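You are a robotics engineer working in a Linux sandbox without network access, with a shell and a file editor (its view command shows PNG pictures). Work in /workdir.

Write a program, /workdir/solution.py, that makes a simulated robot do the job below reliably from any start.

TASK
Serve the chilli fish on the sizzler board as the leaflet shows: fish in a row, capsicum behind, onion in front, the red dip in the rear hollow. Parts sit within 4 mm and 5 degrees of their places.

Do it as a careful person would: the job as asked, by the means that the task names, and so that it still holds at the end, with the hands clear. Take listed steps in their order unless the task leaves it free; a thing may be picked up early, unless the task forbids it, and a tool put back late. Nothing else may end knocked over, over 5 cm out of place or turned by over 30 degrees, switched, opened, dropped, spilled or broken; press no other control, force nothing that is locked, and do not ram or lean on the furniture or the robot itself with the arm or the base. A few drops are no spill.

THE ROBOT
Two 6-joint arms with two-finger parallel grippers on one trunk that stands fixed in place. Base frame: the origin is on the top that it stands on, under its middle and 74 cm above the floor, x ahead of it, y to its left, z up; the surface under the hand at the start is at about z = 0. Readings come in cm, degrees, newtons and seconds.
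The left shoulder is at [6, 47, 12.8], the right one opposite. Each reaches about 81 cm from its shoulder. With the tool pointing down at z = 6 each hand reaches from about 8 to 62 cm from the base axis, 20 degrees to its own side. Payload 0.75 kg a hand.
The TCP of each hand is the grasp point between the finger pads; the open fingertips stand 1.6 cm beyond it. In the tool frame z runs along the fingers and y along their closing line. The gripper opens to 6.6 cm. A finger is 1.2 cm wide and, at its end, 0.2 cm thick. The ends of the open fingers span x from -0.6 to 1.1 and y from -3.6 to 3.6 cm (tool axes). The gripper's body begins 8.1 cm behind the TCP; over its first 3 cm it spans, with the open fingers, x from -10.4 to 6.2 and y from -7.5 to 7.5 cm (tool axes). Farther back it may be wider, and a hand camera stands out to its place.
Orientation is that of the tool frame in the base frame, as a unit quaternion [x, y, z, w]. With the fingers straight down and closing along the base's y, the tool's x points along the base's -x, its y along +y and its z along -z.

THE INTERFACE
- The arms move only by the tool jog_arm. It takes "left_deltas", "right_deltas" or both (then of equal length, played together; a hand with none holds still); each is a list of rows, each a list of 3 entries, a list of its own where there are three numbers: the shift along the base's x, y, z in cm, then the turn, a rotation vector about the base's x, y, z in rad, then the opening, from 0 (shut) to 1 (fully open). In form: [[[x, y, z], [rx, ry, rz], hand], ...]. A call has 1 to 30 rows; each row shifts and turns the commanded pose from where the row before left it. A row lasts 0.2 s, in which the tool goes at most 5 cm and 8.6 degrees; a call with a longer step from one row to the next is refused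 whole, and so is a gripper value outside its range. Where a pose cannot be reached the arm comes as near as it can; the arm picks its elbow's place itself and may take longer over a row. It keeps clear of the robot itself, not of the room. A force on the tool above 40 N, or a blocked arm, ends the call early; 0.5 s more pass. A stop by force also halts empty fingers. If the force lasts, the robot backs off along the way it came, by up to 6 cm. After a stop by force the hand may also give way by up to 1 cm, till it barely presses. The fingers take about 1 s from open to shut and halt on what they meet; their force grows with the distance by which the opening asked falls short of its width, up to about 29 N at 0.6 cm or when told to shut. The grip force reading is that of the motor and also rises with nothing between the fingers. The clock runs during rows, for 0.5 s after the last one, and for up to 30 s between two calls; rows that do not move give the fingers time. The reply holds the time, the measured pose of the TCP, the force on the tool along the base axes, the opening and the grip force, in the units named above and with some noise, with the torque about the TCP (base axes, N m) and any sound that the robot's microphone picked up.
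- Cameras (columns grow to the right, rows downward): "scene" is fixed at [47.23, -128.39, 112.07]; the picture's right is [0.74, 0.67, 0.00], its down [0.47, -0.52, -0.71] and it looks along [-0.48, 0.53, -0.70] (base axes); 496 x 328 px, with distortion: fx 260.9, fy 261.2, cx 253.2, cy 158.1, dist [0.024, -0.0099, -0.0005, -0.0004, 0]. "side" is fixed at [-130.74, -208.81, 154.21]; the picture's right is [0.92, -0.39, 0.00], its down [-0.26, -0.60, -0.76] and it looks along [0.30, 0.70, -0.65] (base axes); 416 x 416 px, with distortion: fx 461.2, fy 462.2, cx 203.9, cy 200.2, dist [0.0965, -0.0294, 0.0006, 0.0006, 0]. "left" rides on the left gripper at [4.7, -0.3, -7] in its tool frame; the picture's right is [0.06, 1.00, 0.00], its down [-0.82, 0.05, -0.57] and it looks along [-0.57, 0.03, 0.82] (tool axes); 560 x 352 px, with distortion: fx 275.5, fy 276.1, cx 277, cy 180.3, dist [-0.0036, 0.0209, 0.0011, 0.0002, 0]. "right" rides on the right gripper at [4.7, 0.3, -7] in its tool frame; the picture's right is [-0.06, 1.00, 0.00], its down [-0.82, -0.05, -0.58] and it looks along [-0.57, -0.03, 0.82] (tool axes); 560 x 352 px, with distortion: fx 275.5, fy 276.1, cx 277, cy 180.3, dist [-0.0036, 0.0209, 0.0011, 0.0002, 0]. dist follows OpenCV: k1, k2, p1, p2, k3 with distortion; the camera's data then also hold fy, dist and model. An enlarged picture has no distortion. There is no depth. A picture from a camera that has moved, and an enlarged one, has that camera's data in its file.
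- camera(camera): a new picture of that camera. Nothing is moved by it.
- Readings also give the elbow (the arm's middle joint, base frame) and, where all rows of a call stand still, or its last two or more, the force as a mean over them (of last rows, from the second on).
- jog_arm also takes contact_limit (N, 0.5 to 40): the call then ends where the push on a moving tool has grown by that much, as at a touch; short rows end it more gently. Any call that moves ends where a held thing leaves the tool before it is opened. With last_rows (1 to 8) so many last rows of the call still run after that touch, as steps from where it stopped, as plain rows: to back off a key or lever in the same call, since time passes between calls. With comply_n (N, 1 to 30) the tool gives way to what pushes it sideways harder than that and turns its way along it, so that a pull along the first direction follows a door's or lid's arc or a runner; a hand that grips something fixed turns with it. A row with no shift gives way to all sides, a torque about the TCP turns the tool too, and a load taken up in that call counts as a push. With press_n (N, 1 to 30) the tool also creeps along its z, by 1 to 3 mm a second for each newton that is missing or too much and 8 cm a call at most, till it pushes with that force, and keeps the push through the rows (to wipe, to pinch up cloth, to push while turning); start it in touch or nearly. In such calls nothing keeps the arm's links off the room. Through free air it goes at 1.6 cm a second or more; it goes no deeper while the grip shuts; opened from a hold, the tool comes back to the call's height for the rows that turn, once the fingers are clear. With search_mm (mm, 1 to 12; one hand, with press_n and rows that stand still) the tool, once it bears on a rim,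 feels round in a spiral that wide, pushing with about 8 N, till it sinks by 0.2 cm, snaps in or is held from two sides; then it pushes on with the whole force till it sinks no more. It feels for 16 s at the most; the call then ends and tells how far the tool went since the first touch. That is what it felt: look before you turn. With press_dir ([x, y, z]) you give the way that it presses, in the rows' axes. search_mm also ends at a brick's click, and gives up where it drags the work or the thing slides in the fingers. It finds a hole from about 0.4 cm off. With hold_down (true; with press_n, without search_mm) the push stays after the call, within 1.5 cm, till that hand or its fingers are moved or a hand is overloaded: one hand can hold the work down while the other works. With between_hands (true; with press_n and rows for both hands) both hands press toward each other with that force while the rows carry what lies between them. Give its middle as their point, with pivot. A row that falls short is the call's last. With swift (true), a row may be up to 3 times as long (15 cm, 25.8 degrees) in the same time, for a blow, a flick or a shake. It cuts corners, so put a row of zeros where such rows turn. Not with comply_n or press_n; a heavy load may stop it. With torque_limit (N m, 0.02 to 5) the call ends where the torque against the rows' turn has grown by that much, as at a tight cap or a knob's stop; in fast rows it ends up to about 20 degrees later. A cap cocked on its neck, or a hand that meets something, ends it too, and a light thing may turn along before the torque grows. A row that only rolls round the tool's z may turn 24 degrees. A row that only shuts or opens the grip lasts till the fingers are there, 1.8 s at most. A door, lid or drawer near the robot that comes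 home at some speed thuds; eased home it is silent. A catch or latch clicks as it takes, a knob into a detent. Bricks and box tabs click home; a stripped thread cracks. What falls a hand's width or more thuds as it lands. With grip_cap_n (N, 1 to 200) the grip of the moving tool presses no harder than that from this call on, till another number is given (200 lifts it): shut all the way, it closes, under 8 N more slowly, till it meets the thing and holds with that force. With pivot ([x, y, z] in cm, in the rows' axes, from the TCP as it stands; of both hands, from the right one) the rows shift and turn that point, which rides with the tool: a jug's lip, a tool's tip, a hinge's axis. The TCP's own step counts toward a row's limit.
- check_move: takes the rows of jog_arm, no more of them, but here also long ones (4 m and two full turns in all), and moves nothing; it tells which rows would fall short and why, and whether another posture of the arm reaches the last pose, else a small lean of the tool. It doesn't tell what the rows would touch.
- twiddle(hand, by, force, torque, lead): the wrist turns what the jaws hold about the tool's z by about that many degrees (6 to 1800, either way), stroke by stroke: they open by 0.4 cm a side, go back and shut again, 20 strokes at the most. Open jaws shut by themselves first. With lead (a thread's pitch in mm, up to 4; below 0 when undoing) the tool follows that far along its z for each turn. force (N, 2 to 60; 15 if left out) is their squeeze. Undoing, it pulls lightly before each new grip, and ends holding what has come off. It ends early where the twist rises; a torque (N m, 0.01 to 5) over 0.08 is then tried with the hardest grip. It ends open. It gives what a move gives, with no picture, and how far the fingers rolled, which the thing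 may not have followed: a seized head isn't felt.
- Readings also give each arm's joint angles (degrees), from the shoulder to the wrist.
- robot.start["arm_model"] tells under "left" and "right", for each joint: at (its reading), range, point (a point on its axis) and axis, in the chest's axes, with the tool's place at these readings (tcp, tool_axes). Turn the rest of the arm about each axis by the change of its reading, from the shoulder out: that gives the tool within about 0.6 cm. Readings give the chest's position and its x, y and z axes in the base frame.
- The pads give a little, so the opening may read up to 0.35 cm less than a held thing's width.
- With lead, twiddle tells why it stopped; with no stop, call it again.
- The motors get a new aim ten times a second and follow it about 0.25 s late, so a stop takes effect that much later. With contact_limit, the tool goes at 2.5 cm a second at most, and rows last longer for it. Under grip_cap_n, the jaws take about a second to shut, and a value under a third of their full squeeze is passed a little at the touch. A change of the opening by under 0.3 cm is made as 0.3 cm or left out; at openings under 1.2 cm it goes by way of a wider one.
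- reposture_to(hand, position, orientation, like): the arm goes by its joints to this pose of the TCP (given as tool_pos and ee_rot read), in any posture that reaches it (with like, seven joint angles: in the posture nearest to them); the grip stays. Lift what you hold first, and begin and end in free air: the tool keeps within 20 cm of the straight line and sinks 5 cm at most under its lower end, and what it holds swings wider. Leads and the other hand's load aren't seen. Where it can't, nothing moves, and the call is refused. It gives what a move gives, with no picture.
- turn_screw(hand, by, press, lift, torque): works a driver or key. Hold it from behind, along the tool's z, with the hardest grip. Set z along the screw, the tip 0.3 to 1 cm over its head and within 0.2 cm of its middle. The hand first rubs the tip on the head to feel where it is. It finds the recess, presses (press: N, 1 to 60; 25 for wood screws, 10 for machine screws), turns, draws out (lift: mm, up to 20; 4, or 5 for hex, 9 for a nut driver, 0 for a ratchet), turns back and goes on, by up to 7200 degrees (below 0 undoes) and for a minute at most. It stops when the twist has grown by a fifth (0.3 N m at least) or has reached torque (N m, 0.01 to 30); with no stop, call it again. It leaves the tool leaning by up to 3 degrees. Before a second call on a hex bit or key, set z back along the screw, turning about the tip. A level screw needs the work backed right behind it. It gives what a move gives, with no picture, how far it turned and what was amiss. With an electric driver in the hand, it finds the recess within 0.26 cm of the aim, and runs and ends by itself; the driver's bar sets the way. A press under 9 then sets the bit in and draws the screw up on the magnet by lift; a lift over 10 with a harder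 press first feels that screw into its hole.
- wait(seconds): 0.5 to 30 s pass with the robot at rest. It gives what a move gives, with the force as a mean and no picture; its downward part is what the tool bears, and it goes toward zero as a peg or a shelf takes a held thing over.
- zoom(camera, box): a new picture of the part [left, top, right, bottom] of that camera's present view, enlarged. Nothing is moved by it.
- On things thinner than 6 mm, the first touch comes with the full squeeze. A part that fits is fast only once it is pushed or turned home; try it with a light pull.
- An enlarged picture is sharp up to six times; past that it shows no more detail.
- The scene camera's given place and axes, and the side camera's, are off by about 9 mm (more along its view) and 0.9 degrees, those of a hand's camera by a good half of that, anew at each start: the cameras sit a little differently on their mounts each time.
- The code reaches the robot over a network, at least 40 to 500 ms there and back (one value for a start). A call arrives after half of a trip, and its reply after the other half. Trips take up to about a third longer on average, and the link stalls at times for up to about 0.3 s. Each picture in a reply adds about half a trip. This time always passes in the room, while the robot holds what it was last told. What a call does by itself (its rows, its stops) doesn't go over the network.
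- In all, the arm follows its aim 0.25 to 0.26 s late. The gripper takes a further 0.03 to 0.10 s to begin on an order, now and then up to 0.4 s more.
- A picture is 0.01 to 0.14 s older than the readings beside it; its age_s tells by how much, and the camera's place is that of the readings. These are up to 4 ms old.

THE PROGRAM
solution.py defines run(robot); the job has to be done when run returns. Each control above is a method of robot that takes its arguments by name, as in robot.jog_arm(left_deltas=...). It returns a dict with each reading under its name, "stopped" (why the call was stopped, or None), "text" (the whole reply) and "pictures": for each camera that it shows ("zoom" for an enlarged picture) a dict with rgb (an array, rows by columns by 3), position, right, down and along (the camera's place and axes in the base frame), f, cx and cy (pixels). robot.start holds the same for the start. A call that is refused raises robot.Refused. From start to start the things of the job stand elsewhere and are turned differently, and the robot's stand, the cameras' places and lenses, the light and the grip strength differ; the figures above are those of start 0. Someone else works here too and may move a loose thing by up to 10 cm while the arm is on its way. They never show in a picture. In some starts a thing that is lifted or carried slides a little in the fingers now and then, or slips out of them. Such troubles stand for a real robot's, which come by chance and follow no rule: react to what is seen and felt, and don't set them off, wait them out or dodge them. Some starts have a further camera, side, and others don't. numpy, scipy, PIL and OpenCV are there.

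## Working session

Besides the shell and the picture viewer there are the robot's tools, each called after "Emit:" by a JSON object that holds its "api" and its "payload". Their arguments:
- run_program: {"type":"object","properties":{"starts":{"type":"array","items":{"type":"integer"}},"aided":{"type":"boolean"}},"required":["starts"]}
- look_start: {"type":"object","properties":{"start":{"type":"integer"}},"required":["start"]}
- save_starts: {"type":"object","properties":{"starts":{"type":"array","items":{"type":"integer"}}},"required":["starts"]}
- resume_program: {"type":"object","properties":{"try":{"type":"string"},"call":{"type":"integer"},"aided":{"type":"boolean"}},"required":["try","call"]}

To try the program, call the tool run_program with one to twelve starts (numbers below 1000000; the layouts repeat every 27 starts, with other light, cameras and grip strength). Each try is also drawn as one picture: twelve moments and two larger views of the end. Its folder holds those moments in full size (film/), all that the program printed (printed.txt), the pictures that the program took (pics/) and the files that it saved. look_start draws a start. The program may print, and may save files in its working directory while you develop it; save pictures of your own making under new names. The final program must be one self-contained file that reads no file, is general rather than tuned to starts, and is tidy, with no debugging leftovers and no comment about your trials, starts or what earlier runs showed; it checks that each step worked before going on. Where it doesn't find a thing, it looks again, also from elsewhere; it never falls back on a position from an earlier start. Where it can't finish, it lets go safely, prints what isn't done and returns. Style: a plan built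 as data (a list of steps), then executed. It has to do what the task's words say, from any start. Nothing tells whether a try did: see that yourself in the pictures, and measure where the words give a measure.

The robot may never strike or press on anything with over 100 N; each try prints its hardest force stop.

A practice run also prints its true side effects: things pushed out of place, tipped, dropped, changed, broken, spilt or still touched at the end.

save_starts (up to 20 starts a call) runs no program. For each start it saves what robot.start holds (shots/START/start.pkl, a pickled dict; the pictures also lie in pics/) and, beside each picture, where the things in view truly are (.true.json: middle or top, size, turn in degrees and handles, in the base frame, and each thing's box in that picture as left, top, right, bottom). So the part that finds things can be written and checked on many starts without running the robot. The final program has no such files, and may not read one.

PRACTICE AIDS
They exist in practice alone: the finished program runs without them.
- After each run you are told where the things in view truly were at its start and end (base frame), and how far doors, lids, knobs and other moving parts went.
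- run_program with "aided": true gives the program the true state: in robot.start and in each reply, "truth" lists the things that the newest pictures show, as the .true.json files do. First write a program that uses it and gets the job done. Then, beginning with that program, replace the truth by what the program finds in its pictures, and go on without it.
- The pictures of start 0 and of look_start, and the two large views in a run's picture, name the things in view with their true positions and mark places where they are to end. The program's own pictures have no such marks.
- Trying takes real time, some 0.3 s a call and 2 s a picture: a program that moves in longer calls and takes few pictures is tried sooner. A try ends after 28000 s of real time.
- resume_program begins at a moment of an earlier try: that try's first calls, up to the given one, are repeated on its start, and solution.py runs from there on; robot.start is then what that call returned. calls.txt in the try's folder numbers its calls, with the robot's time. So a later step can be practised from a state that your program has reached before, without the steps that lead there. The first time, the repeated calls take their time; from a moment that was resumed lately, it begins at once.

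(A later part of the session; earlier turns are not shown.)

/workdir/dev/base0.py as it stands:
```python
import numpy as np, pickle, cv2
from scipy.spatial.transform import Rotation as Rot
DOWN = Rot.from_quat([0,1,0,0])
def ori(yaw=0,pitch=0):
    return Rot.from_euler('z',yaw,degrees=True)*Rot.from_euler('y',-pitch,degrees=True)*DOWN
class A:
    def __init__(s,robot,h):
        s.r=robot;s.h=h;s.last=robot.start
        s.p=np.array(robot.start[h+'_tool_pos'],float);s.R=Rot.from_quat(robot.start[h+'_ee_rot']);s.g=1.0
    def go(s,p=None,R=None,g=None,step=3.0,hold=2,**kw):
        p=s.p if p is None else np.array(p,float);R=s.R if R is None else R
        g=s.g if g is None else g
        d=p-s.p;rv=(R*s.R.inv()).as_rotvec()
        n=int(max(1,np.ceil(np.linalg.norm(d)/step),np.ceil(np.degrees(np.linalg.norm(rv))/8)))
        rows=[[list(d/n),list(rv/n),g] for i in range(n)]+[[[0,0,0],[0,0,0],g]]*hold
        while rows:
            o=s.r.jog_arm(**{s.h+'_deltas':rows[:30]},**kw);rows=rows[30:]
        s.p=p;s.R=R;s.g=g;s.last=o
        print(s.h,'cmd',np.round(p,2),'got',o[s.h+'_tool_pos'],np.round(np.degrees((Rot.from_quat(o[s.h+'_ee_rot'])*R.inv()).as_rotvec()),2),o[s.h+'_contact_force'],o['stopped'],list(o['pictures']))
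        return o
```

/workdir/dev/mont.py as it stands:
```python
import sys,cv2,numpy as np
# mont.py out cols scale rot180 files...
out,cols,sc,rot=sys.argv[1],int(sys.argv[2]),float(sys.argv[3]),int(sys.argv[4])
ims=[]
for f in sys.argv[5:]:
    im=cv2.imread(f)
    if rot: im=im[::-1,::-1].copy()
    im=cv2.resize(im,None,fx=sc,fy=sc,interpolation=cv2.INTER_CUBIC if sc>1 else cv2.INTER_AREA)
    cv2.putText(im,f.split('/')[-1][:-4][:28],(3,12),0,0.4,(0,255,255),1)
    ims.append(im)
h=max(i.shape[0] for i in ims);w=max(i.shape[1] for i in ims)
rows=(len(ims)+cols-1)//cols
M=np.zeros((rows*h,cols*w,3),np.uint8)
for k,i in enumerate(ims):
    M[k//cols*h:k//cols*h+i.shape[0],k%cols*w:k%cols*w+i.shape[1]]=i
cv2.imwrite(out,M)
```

View /workdir/pics/m.png

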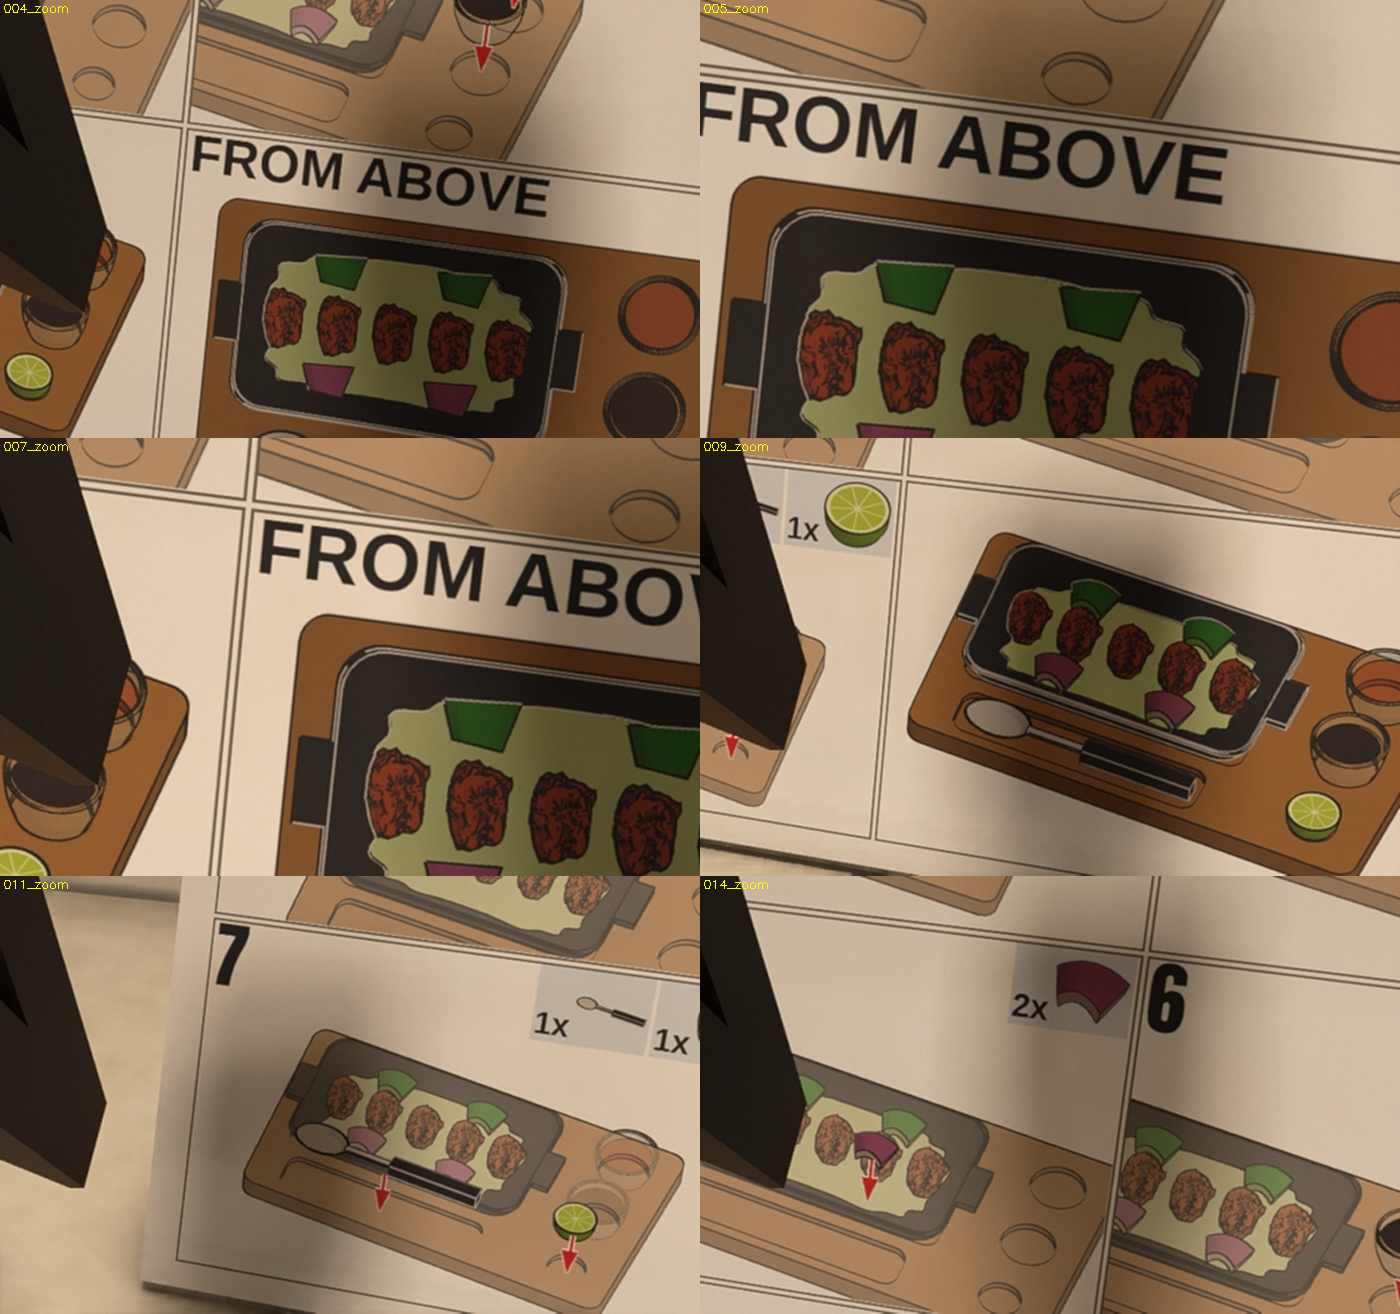

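```bash
cd /workdir; cat dev/base0.py > solution.py; cat >> solution.py <<'E'
def aim(cam,R):
    return np.array(cam)-R.apply([4.7,-0.3,-7])
def run(robot):
    L=A(robot,'left');Rr=A(robot,'right')
    Rr.go([30,-30,25])
    R=ori(0,20)
    L.go([46.5,14.0,11.5],R)
    robot.camera(camera='left')
    L.go([46.5,4.0,12.0],R)
    robot.camera(camera='left')
    for y in (70,115,160):
        for x in (150,225,300):
            robot.zoom(camera='left',box=[x,y,x+93,y+58])
    L.go([40,14,22],ori(0,-35))
    robot.camera(camera='left')
    L.go([42,14,24],ori(0,-50))
    robot.camera(camera='left')
    L.go([42,50,24],ori(0,-50))
    robot.camera(camera='left')
    Rr.go([42,-22,20],ori(0,-50))
    robot.camera(camera='right')
E
```

```text
(no output)
```

Emit:
{"api": "run_program", "payload": {"starts": [25]}}

```text
start 25: the program ran to its end; ended at 19 s after 22 calls; force stops 0; side effects: none; picture: runs/006_start25/film.png
truly, at the start (base frame, cm): wooden sizzler board middle [35.7, 17.0, 1.0], turned -88.0 degrees; black sizzler dish middle [37.3, 54.8, 1.4], turned 0.0 degrees; glazed chilli fish piece middle [27.0, -8.3, 1.6], turned -10.0 degrees; glazed chilli fish piece middle [27.2, -14.7, 1.6], turned 15.0 degrees; glazed chilli fish piece middle [27.4, -24.0, 1.6], turned -64.0 degrees; glazed chilli fish piece middle [39.9, -9.3, 1.6], turned 93.0 degrees; glazed chilli fish piece middle [34.5, -15.0, 1.6], turned -5.0 degrees; capsicum chunk middle [46.8, -7.5, 1.3], turned 38.0 degrees; capsicum chunk middle [46.6, -28.6, 0.9], turned -173.0 degrees; red onion chunk middle [41.2, -16.3, 1.3], turned 51.0 degrees; red onion chunk middle [47.5, -14.5, 1.3], turned -100.0 degrees; glass of chilli dip middle [47.0,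 43.3, 2.1], turned -90.0 degrees; glass of soy dip middle [38.0, 43.3, 2.1], turned -90.0 degrees; lime half middle [28.7, 43.4, 1.5], turned -90.0 degrees; black handled serving spoon middle [42.0, -23.3, 1.1], turned -180.0 degrees; white food tray middle [37.5, -15.5, 0.7], turned -90.0 degrees
truly, at the end (base frame, cm): wooden sizzler board middle [35.7, 17.0, 1.0], turned -88.0 degrees; black sizzler dish middle [37.3, 54.8, 1.4], turned 0.0 degrees; glazed chilli fish piece middle [27.0, -8.3, 1.6], turned -10.0 degrees; glazed chilli fish piece middle [27.2, -14.7, 1.6], turned 15.0 degrees; glazed chilli fish piece middle [27.4, -24.0, 1.6], turned -64.0 degrees; glazed chilli fish piece middle [34.5, -15.0, 1.6], turned -5.0 degrees; capsicum chunk middle [46.6, -28.6, 0.9], turned -173.0 degrees; red onion chunk middle [41.2, -16.3, 1.3], turned 51.0 degrees; red onion chunk middle [47.5, -14.5, 1.3], turned -100.0 degrees; glass of chilli dip middle [47.0, 43.3, 2.1], turned -90.0 degrees; glass of soy dip middle [38.0, 43.3, 2.1], turned -90.0 degrees; lime half middle [28.7, 43.4, 1.5], turned -90.0 degrees; black handled serving spoon middle [42.0, -23.3, 1.1], turned -180.0 degrees; grey serving tray middle [37.2, 51.2, 0.7], turned -90.0 degrees; white food tray middle [37.5, -15.5, 0.7], turned -90.0 degrees; yellow napkin middle [36.1, -41.0, 0.6], its own corners [[28.7, -40.8, 0.1], [18.4, -50.4, 0.2], [37.1, -34.7, 0.2], [55.5, -34.3, 0.9]], 54% lying open
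right cmd [ 30. -30.  25.] got [30.18, -29.67, 25.26] [ 0.23  0.23 -0.  ] [2.2, 2.0, -0.6] None []
left cmd [46.5 14.  11.5] got [46.18, 14.42, 11.35] [-0.19  0.19 -0.27] [-4.2, 2.0, 0.4] None []
left cmd [46.5  4.  12. ] got [46.46, 4.5, 11.57] [-0.3  -0.04 -0.29] [-3.8, 5.8, -2.1] None []
left cmd [40. 14. 22.] got [41.71, 11.49, 18.95] [ -0.26 -16.11   0.32] [-4.1, 2.3, -1.1] None []
left cmd [42. 14. 24.] got [41.7, 11.54, 18.93] [ -0.21 -30.77   0.1 ] [-2.3, 1.7, -0.1] None []
left cmd [42. 50. 24.] got [41.84, 47.45, 18.18] [ -0.85 -29.15   0.65] [4.3, 0.1, 1.4] None []
right cmd [ 42. -22.  20.] got [38.84, -23.79, 21.41] [  0.54 -13.64  -1.01] [-4.3, -2.6, -2.8] None []
```

```bash
cd /workdir; P=runs/006_start25/pics; ls $P | grep png | tr '\n' ' '; cat > dev/stitch.py <<'E'
import cv2,json,glob,numpy as np
P='runs/006_start25/pics'
F=1650;W,H=1600,1000
cx,cy=(277-150)*F/275.5,(180.3-70)*F/275.5
acc=np.zeros((H,W,3));w=np.zeros((H,W))
for f in sorted(glob.glob(P+'/*zoom.png')):
    j=json.load(open(f[:-3]+'json'));im=cv2.imread(f).astype(float)
    s=F/j['f'];M=np.array([[s,0,cx-s*j['cx']],[0,s,cy-s*j['cy']]])
    print(f,j['f'],j['cx'],j['cy'],im.shape,j['position'])
    m=np.zeros(im.shape[:2],np.uint8);m[1:-1,1:-1]=1;m=cv2.distanceTransform(m,cv2.DIST_L2,3)
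    mm=cv2.warpAffine(m,M,(W,H));acc+=cv2.warpAffine(im,M,(W,H))*mm[...,None];w+=mm
out=(acc/np.maximum(w,1e-6)[...,None]).astype(np.uint8)
cv2.imwrite('pics/leaf_st.png',out[::-1,::-1])
E
python3 dev/stitch.py
```

```text
000_left.png 000_right.png 000_scene.png 000_side.png 004_left.png 006_left.png 007_zoom.png 008_zoom.png 009_zoom.png 010_zoom.png 011_zoom.png 012_zoom.png 013_zoom.png 014_zoom.png 015_zoom.png 018_left.png 020_left.png 022_left.png 025_right.png runs/006_start25/pics/007_zoom.png 1657.0 764.3 663.5 (350, 560, 3) [39.69, 4.27, 16.55]
runs/006_start25/pics/008_zoom.png 1657.0 313.0 663.5 (350, 560, 3) [39.69, 4.27, 16.55]
runs/006_start25/pics/009_zoom.png 1658.5 -138.5 663.7 (350, 560, 3) [39.69, 4.26, 16.55]
runs/006_start25/pics/010_zoom.png 1657.0 764.3 393.2 (350, 560, 3) [39.69, 4.26, 16.55]
runs/006_start25/pics/011_zoom.png 1657.0 313.0 393.2 (350, 560, 3) [39.69, 4.26, 16.56]
runs/006_start25/pics/012_zoom.png 1658.5 -138.5 393.3 (350, 560, 3) [39.7, 4.25, 16.56]
runs/006_start25/pics/013_zoom.png 1658.5 764.5 123.0 (350, 560, 3) [39.7, 4.25, 16.56]
runs/006_start25/pics/014_zoom.png 1657.0 313.0 122.8 (350, 560, 3) [39.7, 4.25, 16.56]
runs/006_start25/pics/015_zoom.png 1658.5 -138.5 122.7 (350, 560, 3) [39.7, 4.25, 16.56]
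```

View /workdir/pics/leaf_st.png

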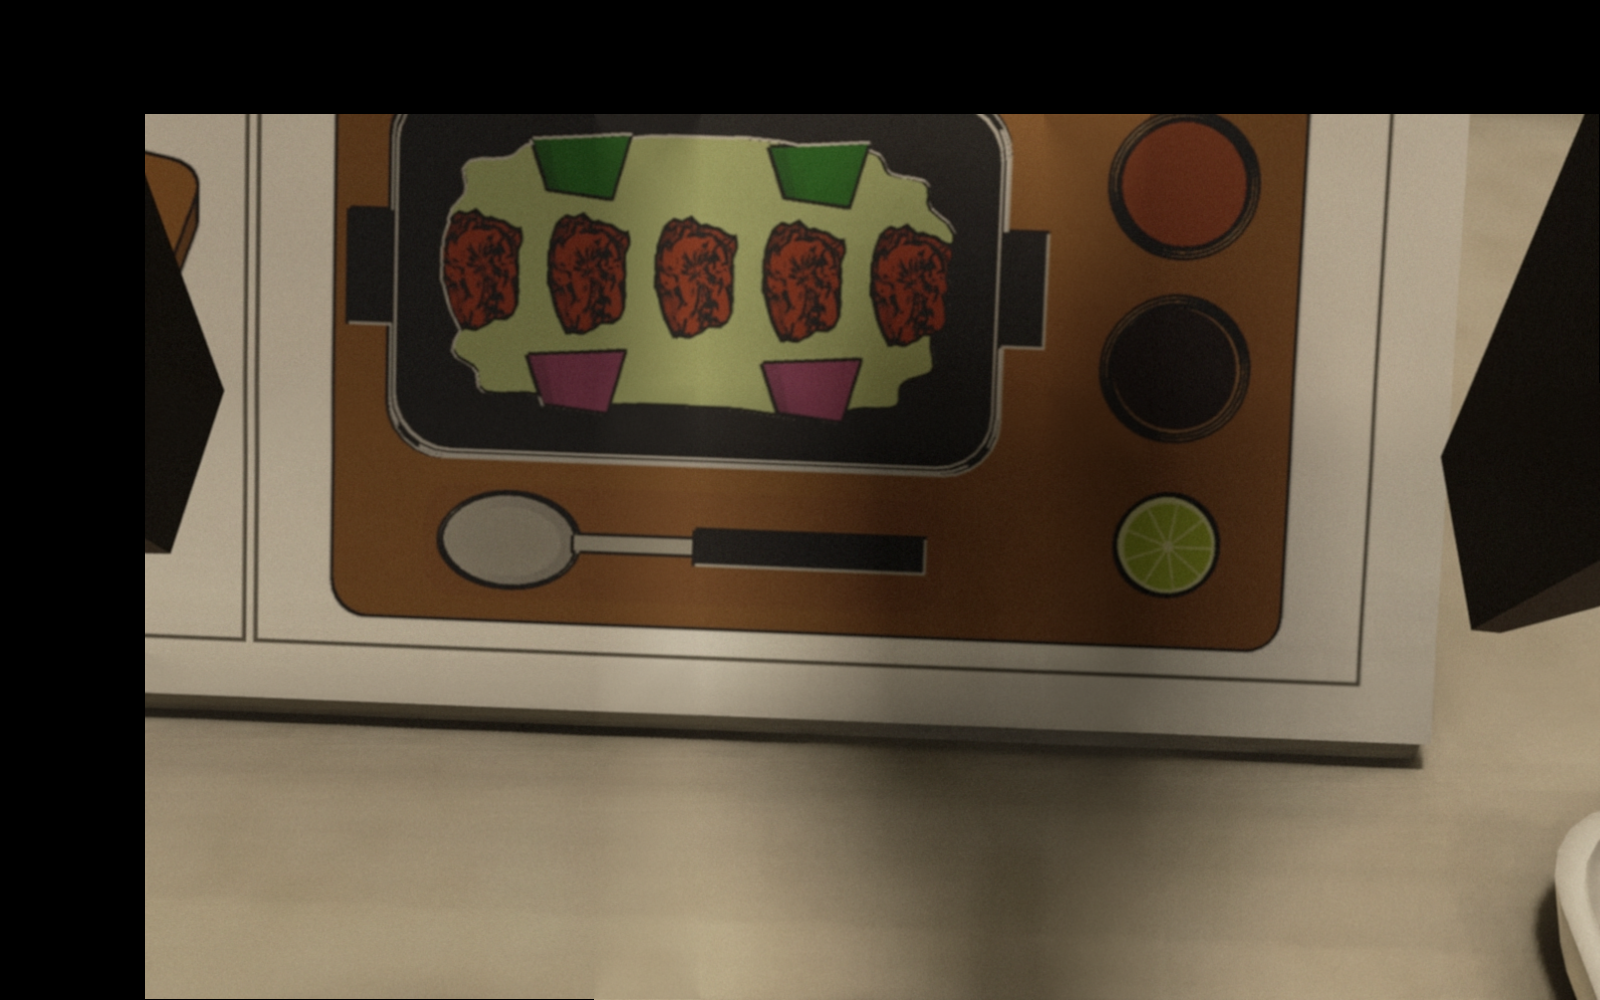

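```bash
cd /workdir; df -h . | tail -1; cat > dev/log.py <<'E'
import pickle, time
class Logged:
    def __init__(s,robot):
        s._r=robot;s.start=robot.start;s.Refused=robot.Refused;s.log=[];s.tag=None
        s._add('start',{},robot.start)
    def _add(s,n,kw,o):
        c={k:v for k,v in o.items() if k!='pictures'}
        c['pictures']={k:{a:b for a,b in p.items() if a!='rgb'} for k,p in o.get('pictures',{}).items()}
        s.log.append(dict(call=n,kw=kw,out=c,tag=s.tag))
    def __getattr__(s,n):
        f=getattr(s._r,n)
        def g(**kw):
            o=f(**kw);s._add(n,kw,o);return o
        return g
    def dump(s):
        pickle.dump(s.log,open('log.pkl','wb'))
E
cat > dev/kin0.py <<'E'
class Kin:
    def __init__(s,start,h):
        m=start['arm_model'][h];u=[0,1,3,4,5,6]
        s.at=np.radians(np.array(m['at'])[u]);s.rng=np.radians(np.array(m['range'])[u])
        c=np.array([0,0,12.8]);s.pt=np.array(m['point'])[u]+c
        s.ax=np.array(m['axis'])[u];s.ax/=np.linalg.norm(s.ax,axis=1)[:,None]
        s.tcp=np.array(m['tcp'])+c;s.R0=Rot.from_matrix(np.array(m['tool_axes']).T).as_matrix()
    def fk(s,q,jac=False):
        R=np.eye(3);t=np.zeros(3);P=[];Ax=[]
        for i in range(6):
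            P.append(R@s.pt[i]+t);Ax.append(R@s.ax[i])
            r=cv2.Rodrigues(s.ax[i]*(q[i]-s.at[i]))[0]
            t=R@(s.pt[i]-r@s.pt[i])+t;R=R@r
        p=R@s.tcp+t;R=R@s.R0
        if not jac: return p,R
        P=np.array(P);Ax=np.array(Ax)
        return p,R,np.vstack([np.cross(Ax,p-P).T,Ax.T]),P
    def ik(s,p,R,q):
        q=np.array(q,float)
        for it in range(60):
            pp,RR,J,_=s.fk(q,True)
            e=np.r_[p-pp,cv2.Rodrigues(R@RR.T)[0].ravel()*20];J=J*np.array([1,1,1,20,20,20])[:,None]
            if np.abs(e).max()<1e-4: break
            d=np.linalg.solve(J.T@J+0.05*np.eye(6),J.T@e);q+=d*min(1,0.3/np.abs(d).max())
        ok=np.abs(e).max()<0.01 and (q>s.rng[:,0]+0.04).all() and (q<s.rng[:,1]-0.04).all()
        return q,ok
def jq(o,h): return np.radians(np.array(o[h+'_joint angles'])[[0,1,3,4,5,6]])
E
cat dev/base0.py dev/log.py dev/kin0.py > solution.py; cat >> solution.py <<'E'
CAM=np.array([4.7,0,-7]);AL=np.array([-0.57,0,0.82])
def view(a,K,t,dist,yaw,pitch,off=12):
    R=ori(yaw,pitch);d=R.apply(Rot.from_euler('y',off,degrees=True).apply(AL))
    p=np.array(t)-d*dist-R.apply(CAM)
    q=jq(a.last,a.h)
    rv=(R*a.R.inv()).as_rotvec()
    for k in np.linspace(0,1,12):
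        q,ok=K.ik(a.p+(p-a.p)*k,(Rot.from_rotvec(rv*k)*a.R).as_matrix(),q)
        if not ok: print('skip',t,yaw,pitch,np.round(np.degrees(q)));return False
    if p[2]<7: print('low');return False
    a.go(p,R);return True
def run(robot):
    robot=Logged(robot)
    try: main(robot)
    finally: robot.dump()
def main(robot):
    L=A(robot,'left');Rr=A(robot,'right');KL=Kin(robot.start,'left');KR=Kin(robot.start,'right')
    Rr.go([30,-30,25])
    L.go([46.5,14.0,14],ori(0,20))
    L.go([46.3,3.5,13.6],ori(0,20))
    robot.tag='leaf'
    for y in (100,150,200):
        for x in (170,250):
            robot.zoom(camera='left',box=[x,y,x+93,y+58])
    robot.tag='board'
    L.go([36,17,25],ori(0,0))
    for yaw,pitch,dist in [(0,0,30),(0,-15,32),(0,-15,22),(30,-10,30),(60,0,30),(90,0,30),(90,-20,30),(120,-20,30),(90,10,24),(45,10,22),(0,0,20),(-30,-10,28),(-60,0,30),(-90,0,30),(-90,10,24),(-45,0,22),(0,0,34)]:
        if view(L,KL,[35.7,17,2],dist,yaw,pitch): robot.camera(camera='left')
    robot.tag='dish'
    for yaw,pitch,dist in [(0,0,30),(0,-15,28),(0,10,22),(45,0,26),(90,0,26),(90,-20,26),(90,15,20),(135,-20,26),(90,0,30),(0,0,30),(-45,0,26),(-90,0,26),(-90,-25,26),(-90,15,20),(0,0,30)]:
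        if view(L,KL,[37.3,52,2],dist,yaw,pitch): robot.camera(camera='left')
    robot.tag='steps'
    L.go([37,25,10],ori(0,0))
    for ax in range(3):
        for d in [0.2]*6+[-0.2]*10+[0.2]*4:
            p=L.p.copy();p[ax]+=d;L.go(p,hold=1)
E
```

```text
/dev/vda        252G  1.5G   80G   2% /
```

Emit:
{"api": "run_program", "payload": {"starts": [25]}}

```text
start 25: the program ran to its end; ended at 152 s after 135 calls; force stops 0; side effects: none; picture: runs/007_start25/film.png
truly, at the start (base frame, cm): wooden sizzler board middle [35.7, 17.0, 1.0], turned -88.0 degrees; black sizzler dish middle [37.3, 54.8, 1.4], turned 0.0 degrees; glazed chilli fish piece middle [27.0, -8.3, 1.6], turned -10.0 degrees; glazed chilli fish piece middle [27.2, -14.7, 1.6], turned 15.0 degrees; glazed chilli fish piece middle [27.4, -24.0, 1.6], turned -64.0 degrees; glazed chilli fish piece middle [39.9, -9.3, 1.6], turned 93.0 degrees; glazed chilli fish piece middle [34.5, -15.0, 1.6], turned -5.0 degrees; capsicum chunk middle [46.8, -7.5, 1.3], turned 38.0 degrees; capsicum chunk middle [46.6, -28.6, 0.9], turned -173.0 degrees; red onion chunk middle [41.2, -16.3, 1.3], turned 51.0 degrees; red onion chunk middle [47.5, -14.5, 1.3], turned -100.0 degrees; glass of chilli dip middle [47.0, 43.3, 2.1], turned -90.0 degrees; glass of soy dip middle [38.0, 43.3, 2.1], turned -90.0 degrees; lime half middle [28.7, 43.4, 1.5], turned -90.0 degrees; black handled serving spoon middle [42.0, -23.3, 1.1], turned -180.0 degrees; white food tray middle [37.5, -15.5, 0.7], turned -90.0 degrees
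truly, at the end (base frame, cm): wooden sizzler board middle [35.7, 17.0, 1.0], turned -88.0 degrees; black sizzler dish middle [37.3, 54.8, 1.4], turned 0.0 degrees; glazed chilli fish piece middle [27.0, -8.3, 1.6], turned -10.0 degrees; glazed chilli fish piece middle [27.2, -14.7, 1.6], turned 15.0 degrees; glazed chilli fish piece middle [27.4, -24.0, 1.6], turned -64.0 degrees; glazed chilli fish piece middle [39.9, -9.3, 1.6], turned 93.0 degrees; glazed chilli fish piece middle [34.5, -15.0, 1.6], turned -5.0 degrees; capsicum chunk middle [46.8, -7.5, 1.3], turned 38.0 degrees; capsicum chunk middle [46.6, -28.6, 0.9], turned -173.0 degrees; red onion chunk middle [41.2, -16.3, 1.3], turned 51.0 degrees; red onion chunk middle [47.5, -14.5, 1.3], turned -100.0 degrees; glass of chilli dip middle [47.0, 43.3, 2.1], turned -90.0 degrees; glass of soy dip middle [38.0, 43.3, 2.1], turned -90.0 degrees; lime half middle [28.7, 43.4, 1.5], turned -90.0 degrees; black handled serving spoon middle [42.0, -23.3, 1.1], turned -180.0 degrees; sizzler leaflet middle [63.5, 18.0, 13.3], turned -90.0 degrees
, 1.7, -1.3] None []
left cmd [37.  24.4 10. ] got [36.54, 25.14, 10.1] [-0.34  0.23 -0.11] [-2.9, 2.2, -0.7] None []
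left cmd [37.  24.2 10. ] got [36.52, 24.93, 10.14] [-0.46  0.11 -0.11] [-2.3, 2.2, -0.4] None []
left cmd [37.  24.4 10. ] got [36.54, 24.92, 10.15] [-0.46  0.11 -0.11] [-1.1, 0.4, -0.2] None []
left cmd [37.  24.6 10. ] got [36.61, 25.03, 10.14] [-0.46  0.11  0.  ] [-0.3, -1.0, 0.4] None []
left cmd [37.  24.8 10. ] got [36.73, 25.21, 10.13] [-0.46  0.11  0.  ] [1.5, -0.6, 1.7] None []
left cmd [37. 25. 10.] got [36.72, 25.35, 10.03] [-0.34  0.34  0.  ] [1.9, -0.6, 0.3] None []
left cmd [37.  25.  10.2] got [36.69, 25.4, 10.01] [-0.23  0.46  0.  ] [-0.1, -0.9, -0.1] None []
left cmd [37.  25.  10.4] got [36.58, 25.49, 10.03] [0.   0.69 0.  ] [-0.6, 0.8, -1.2] None []
left cmd [37.  25.  10.6] got [36.48, 25.56, 10.06] [0.23 0.92 0.  ] [-0.3, 0.0, -1.7] None []
left cmd [37.  25.  10.8] got [36.44, 25.59, 10.1] [0.34 1.15 0.  ] [-0.4, 0.1, -1.7] None []
left cmd [37. 25. 11.] got [36.48, 25.55, 10.27] [0.34 1.26 0.  ] [-0.9, 1.2, -1.7] None []
left cmd [37.  25.  11.2] got [36.43, 25.62, 10.36] [0.46 1.38 0.  ] [-0.6, 0.6, -2.0] None []
left cmd [37. 25. 11.] got [36.46, 25.6, 10.41] [0.46 1.26 0.  ] [-0.9, -0.7, -1.5] None []
left cmd [37.  25.  10.8] got [36.53, 25.53, 10.41] [0.34 1.15 0.  ] [0.4, -0.6, -0.3] None []
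left cmd [37.  25.  10.6] got [36.66, 25.43, 10.42] [0.   0.69 0.  ] [1.6, -1.5, 0.6] None []
left cmd [37.  25.  10.4] got [36.7, 25.4, 10.41] [-0.11  0.46  0.  ] [0.9, -1.8, 0.9] None []
left cmd [37.  25.  10.2] got [36.79, 25.34, 10.39] [-0.34  0.23  0.  ] [1.0, -1.6, 1.6] None []
left cmd [37. 25. 10.] got [36.74, 25.38, 10.2] [-0.34  0.23  0.  ] [1.7, -1.7, 0.8] None []
left cmd [37.  25.   9.8] got [36.75, 25.37, 10.07] [-0.46  0.    0.  ] [1.3, -0.5, 0.5] None []
left cmd [37.  25.   9.6] got [36.71, 25.41, 9.9] [-0.46  0.    0.  ] [1.6, -0.2, 1.1] None []
left cmd [37.  25.   9.4] got [36.74, 25.36, 9.84] [-0.57 -0.23  0.  ] [0.5, 0.0, 1.2] None []
left cmd [37.  25.   9.2] got [36.83, 25.36, 9.77] [-0.69 -0.34  0.  ] [0.5, -0.6, 1.7] None []
left cmd [37.  25.   9.4] got [36.81, 25.38, 9.75] [-0.69 -0.34  0.  ] [0.0, -0.1, 0.3] None []
left cmd [37.  25.   9.6] got [36.76, 25.4, 9.74] [-0.57 -0.11  0.  ] [0.3, -0.5, 0.2] None []
left cmd [37.  25.   9.8] got [36.59, 25.52, 9.76] [-0.23  0.34  0.  ] [-0.7, 1.3, -0.4] None []
left cmd [37. 25. 10.] got [36.51, 25.57, 9.78] [0.   0.57 0.  ] [-1.8, 2.1, -1.3] None []
```

```bash
cd /workdir; ls runs/007_start25; P=runs/007_start25/pics; ls $P | grep png | tr '\n' ' '; grep -c skip runs/007_start25/printed.txt; python3 dev/mont.py pics/m.png 3 0.85 1 $(ls $P/*left.png | sed -n '2p;4p;7p;9p;11p;15p;19p;21p;23p;25p;27p;29p')
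```

```text
calls.txt
film
film.png
log.pkl
pics
printed.txt
solution.py
000_left.png 000_right.png 000_scene.png 000_side.png 005_zoom.png 006_zoom.png 007_zoom.png 008_zoom.png 009_zoom.png 010_zoom.png 014_left.png 016_left.png 019_left.png 021_left.png 023_left.png 026_left.png 028_left.png 030_left.png 033_left.png 035_left.png 037_left.png 040_left.png 042_left.png 045_left.png 047_left.png 049_left.png 052_left.png 054_left.png 057_left.png 059_left.png 061_left.png 064_left.png 066_left.png 068_left.png 071_left.png 073_left.png 076_left.png 078_left.png 080_left.png 083_left.png 085_left.png 088_left.png 0
```

View /workdir/pics/m.png

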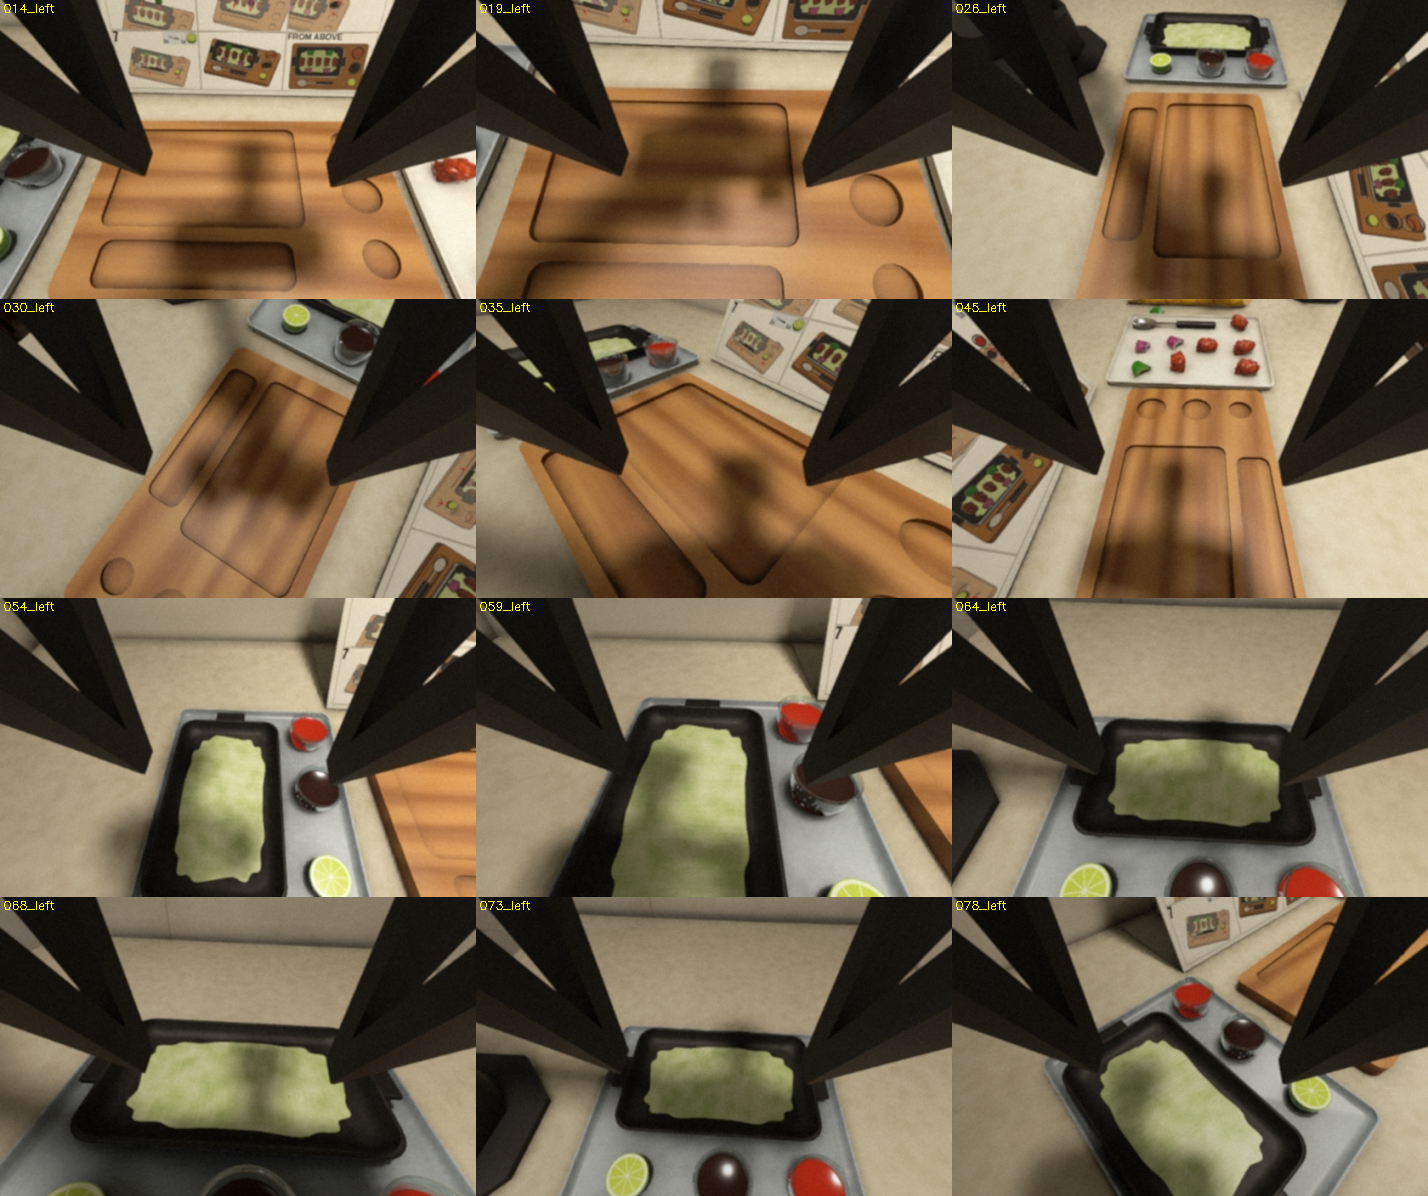

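```bash
cd /workdir; cat > dev/stitch.py <<'E'
import cv2,json,glob,numpy as np,sys
def stitch(P,F=1650,W=1600,H=1100,x0=150,y0=70):
    cx,cy=(277-x0)*F/275.5,(180.3-y0)*F/275.5
    acc=np.zeros((H,W,3));w=np.zeros((H,W))
    for f in sorted(glob.glob(P+'/*zoom.png')):
        j=json.load(open(f[:-3]+'json'));im=cv2.imread(f).astype(float)
        s=F/j['f'];M=np.array([[s,0,cx-s*j['cx']],[0,s,cy-s*j['cy']]])
        m=np.zeros(im.shape[:2],np.uint8);m[1:-1,1:-1]=1;m=cv2.distanceTransform(m,cv2.DIST_L2,3)
        mm=cv2.warpAffine(m,M,(W,H));acc+=cv2.warpAffine(im,M,(W,H))*mm[...,None];w+=mm
    return (acc/np.maximum(w,1e-6)[...,None]).astype(np.uint8)[::-1,::-1]
a=stitch('runs/006_start25/pics');b=stitch('runs/007_start25/pics',H=1200)
cv2.imwrite('pics/la.png',a);cv2.imwrite('pics/lb.png',b)
cv2.imwrite('pics/m.png',cv2.resize(b,None,fx=.6,fy=.6,interpolation=cv2.INTER_AREA))
E
python3 dev/stitch.py
```

```text
(no output)
```

View /workdir/pics/m.png

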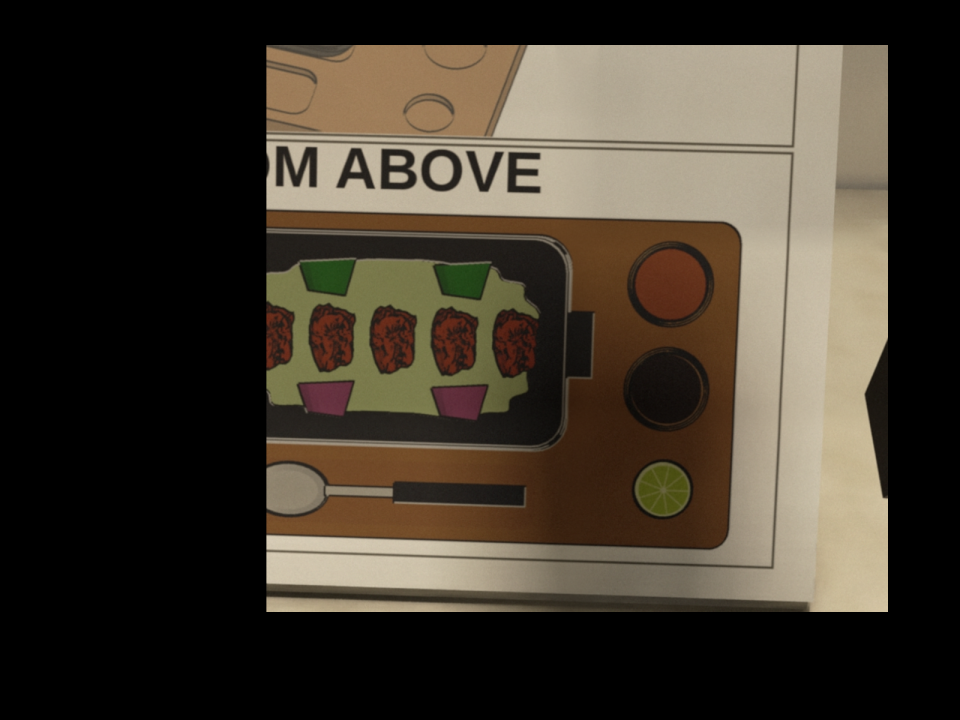

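```bash
cd /workdir; cat > dev/rect.py <<'E'
import cv2,numpy as np
from scipy.ndimage import map_coordinates as mc, gaussian_filter as gf
a=cv2.imread('pics/la.png');b=cv2.imread('pics/lb.png')
ga,gb=[cv2.cvtColor(x,6) for x in(a,b)]
S=cv2.SIFT_create(contrastThreshold=0.01)
ma=np.zeros_like(ga);ma[230:800,260:1400]=255
ka,da=S.detectAndCompute(ga,ma);kb,db=S.detectAndCompute(gb,None)
m=[x for x,y in cv2.BFMatcher().knnMatch(db,da,k=2) if x.distance<0.8*y.distance]
H,inl=cv2.findHomography(np.float32([kb[x.queryIdx].pt for x in m]),np.float32([ka[x.trainIdx].pt for x in m]),cv2.RANSAC,1.5)
print(inl.sum())
def line(g,p,q,w=10):
    g=gf(g.astype(float),1);p=np.array(p,float);q=np.array(q,float);d=(q-p)/np.linalg.norm(q-p);n=np.array([-d[1],d[0]])
    P=[]
    for t in np.linspace(0,1,60):
        c=p+(q-p)*t;s=np.arange(-w,w,0.1);v=mc(g,(c+s[:,None]*n)[:,::-1].T,order=1)
        P.append(c+s[v.argmin()]*n)
    return np.array(P)
Lp=line(ga,(335,240),(332,660));Bp=line(ga,(400,717),(1220,750));Rp=line(ga,(1308,240),(1282,700))
Tp=cv2.perspectiveTransform(line(gb,(460,350),(1190,370))[None],H)[0]
def fit(P):
    vx,vy,x,y=cv2.fitLine(P.astype(np.float32),cv2.DIST_HUBER,0,.01,.01).ravel();l=np.array([vy,-vx,vx*y-vy*x]);print(np.std(P@l[:2]+l[2]));return l
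l,bo,r,t=map(fit,(Lp,Bp,Rp,Tp))
X=lambda u,v:(lambda c:c[:2]/c[2])(np.cross(u,v))
src=np.float32([X(l,t),X(r,t),X(r,bo),X(l,bo)]);K=40
dst=np.float32([[-18.3,-11],[18.3,-11],[18.3,11],[-18.3,11]])*K+[19*K,12*K]
G=cv2.getPerspectiveTransform(src,dst.astype(np.float32))
A=cv2.warpPerspective(a,G,(38*K,24*K),flags=cv2.INTER_CUBIC);B=cv2.warpPerspective(b,G@H,(38*K,24*K),flags=cv2.INTER_CUBIC)
mk=cv2.erode((A.sum(2)>0).astype(np.uint8),np.ones((7,7)))>0
O=np.where(mk[...,None],A,B);cv2.imwrite('pics/leaflet.png',O)
V=cv2.convertScaleAbs(O,alpha=1.6)
for i in range(-18,19,2):
    cv2.line(V,((i+19)*K,0),((i+19)*K,24*K),(255,255,0) if i==0 else (120,120,0),1);cv2.putText(V,str(i),((i+19)*K+2,12),0,.45,(0,0,255),1)
for i in range(-10,11,2):
    cv2.line(V,(0,(12-i)*K),(38*K,(12-i)*K),(255,255,0) if i==0 else (120,120,0),1);cv2.putText(V,str(i),(2,(12-i)*K-2),0,.45,(0,0,255),1)
cv2.imwrite('pics/m.png',V)
h=cv2.cvtColor(cv2.GaussianBlur(O,(0,0),1.2),cv2.COLOR_BGR2LAB).astype(int)
bb,gg,rr=[cv2.GaussianBlur(O,(0,0),1.2)[...,i].astype(float)+5 for i in range(3)]
for name,mk in dict(green=(gg>1.35*rr),onion=(rr>1.5*gg)&(bb>1.05*gg),fish=(gg<62)&(abs(np.arange(24*K)[:,None]/K-12+2.7)<2.6)&(abs(np.arange(38*K)[None]/K-19+4.5)<7.6)).items():
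    mk=cv2.morphologyEx(mk.astype(np.uint8),cv2.MORPH_CLOSE,np.ones((3,3)))
    n,lab,st,ce=cv2.connectedComponentsWithStats(mk)
    for i in range(1,n):
        if st[i,4]>3000: 
            x,y,w,hh=st[i,:4];print(name,'bbox c %.2f %.2f size %.2f %.2f'%((x+w/2-.5)/K-19,12-(y+hh/2-.5)/K,w/K,hh/K),'centroid %.2f %.2f'%(ce[i,0]/K-19,12-ce[i,1]/K))
E
python3 dev/rect.py
```

```text
337
0.34232760885475483
0.2880560685127957
0.328191823232279
0.3035802730713658
green bbox c -8.97 6.74 size 3.52 2.30 centroid -8.91 6.80
green bbox c 0.02 6.74 size 3.58 2.30 centroid 0.10 6.81
onion bbox c -9.03 -1.51 size 3.58 2.35 centroid -8.94 -1.44
onion bbox c 0.00 -1.54 size 3.58 2.35 centroid 0.07 -1.45
fish bbox c -8.62 2.62 size 3.12 4.67 centroid -8.66 2.65
fish bbox c -4.53 2.62 size 3.08 4.62 centroid -4.56 2.65
fish bbox c -0.40 2.62 size 3.08 4.62 centroid -0.43 2.65
fish bbox c 2.61 2.55 size 0.95 4.58 centroid 2.69 2.69
fish bbox c -11.61 2.66 size 0.95 3.85 centroid -11.68 2.69
```

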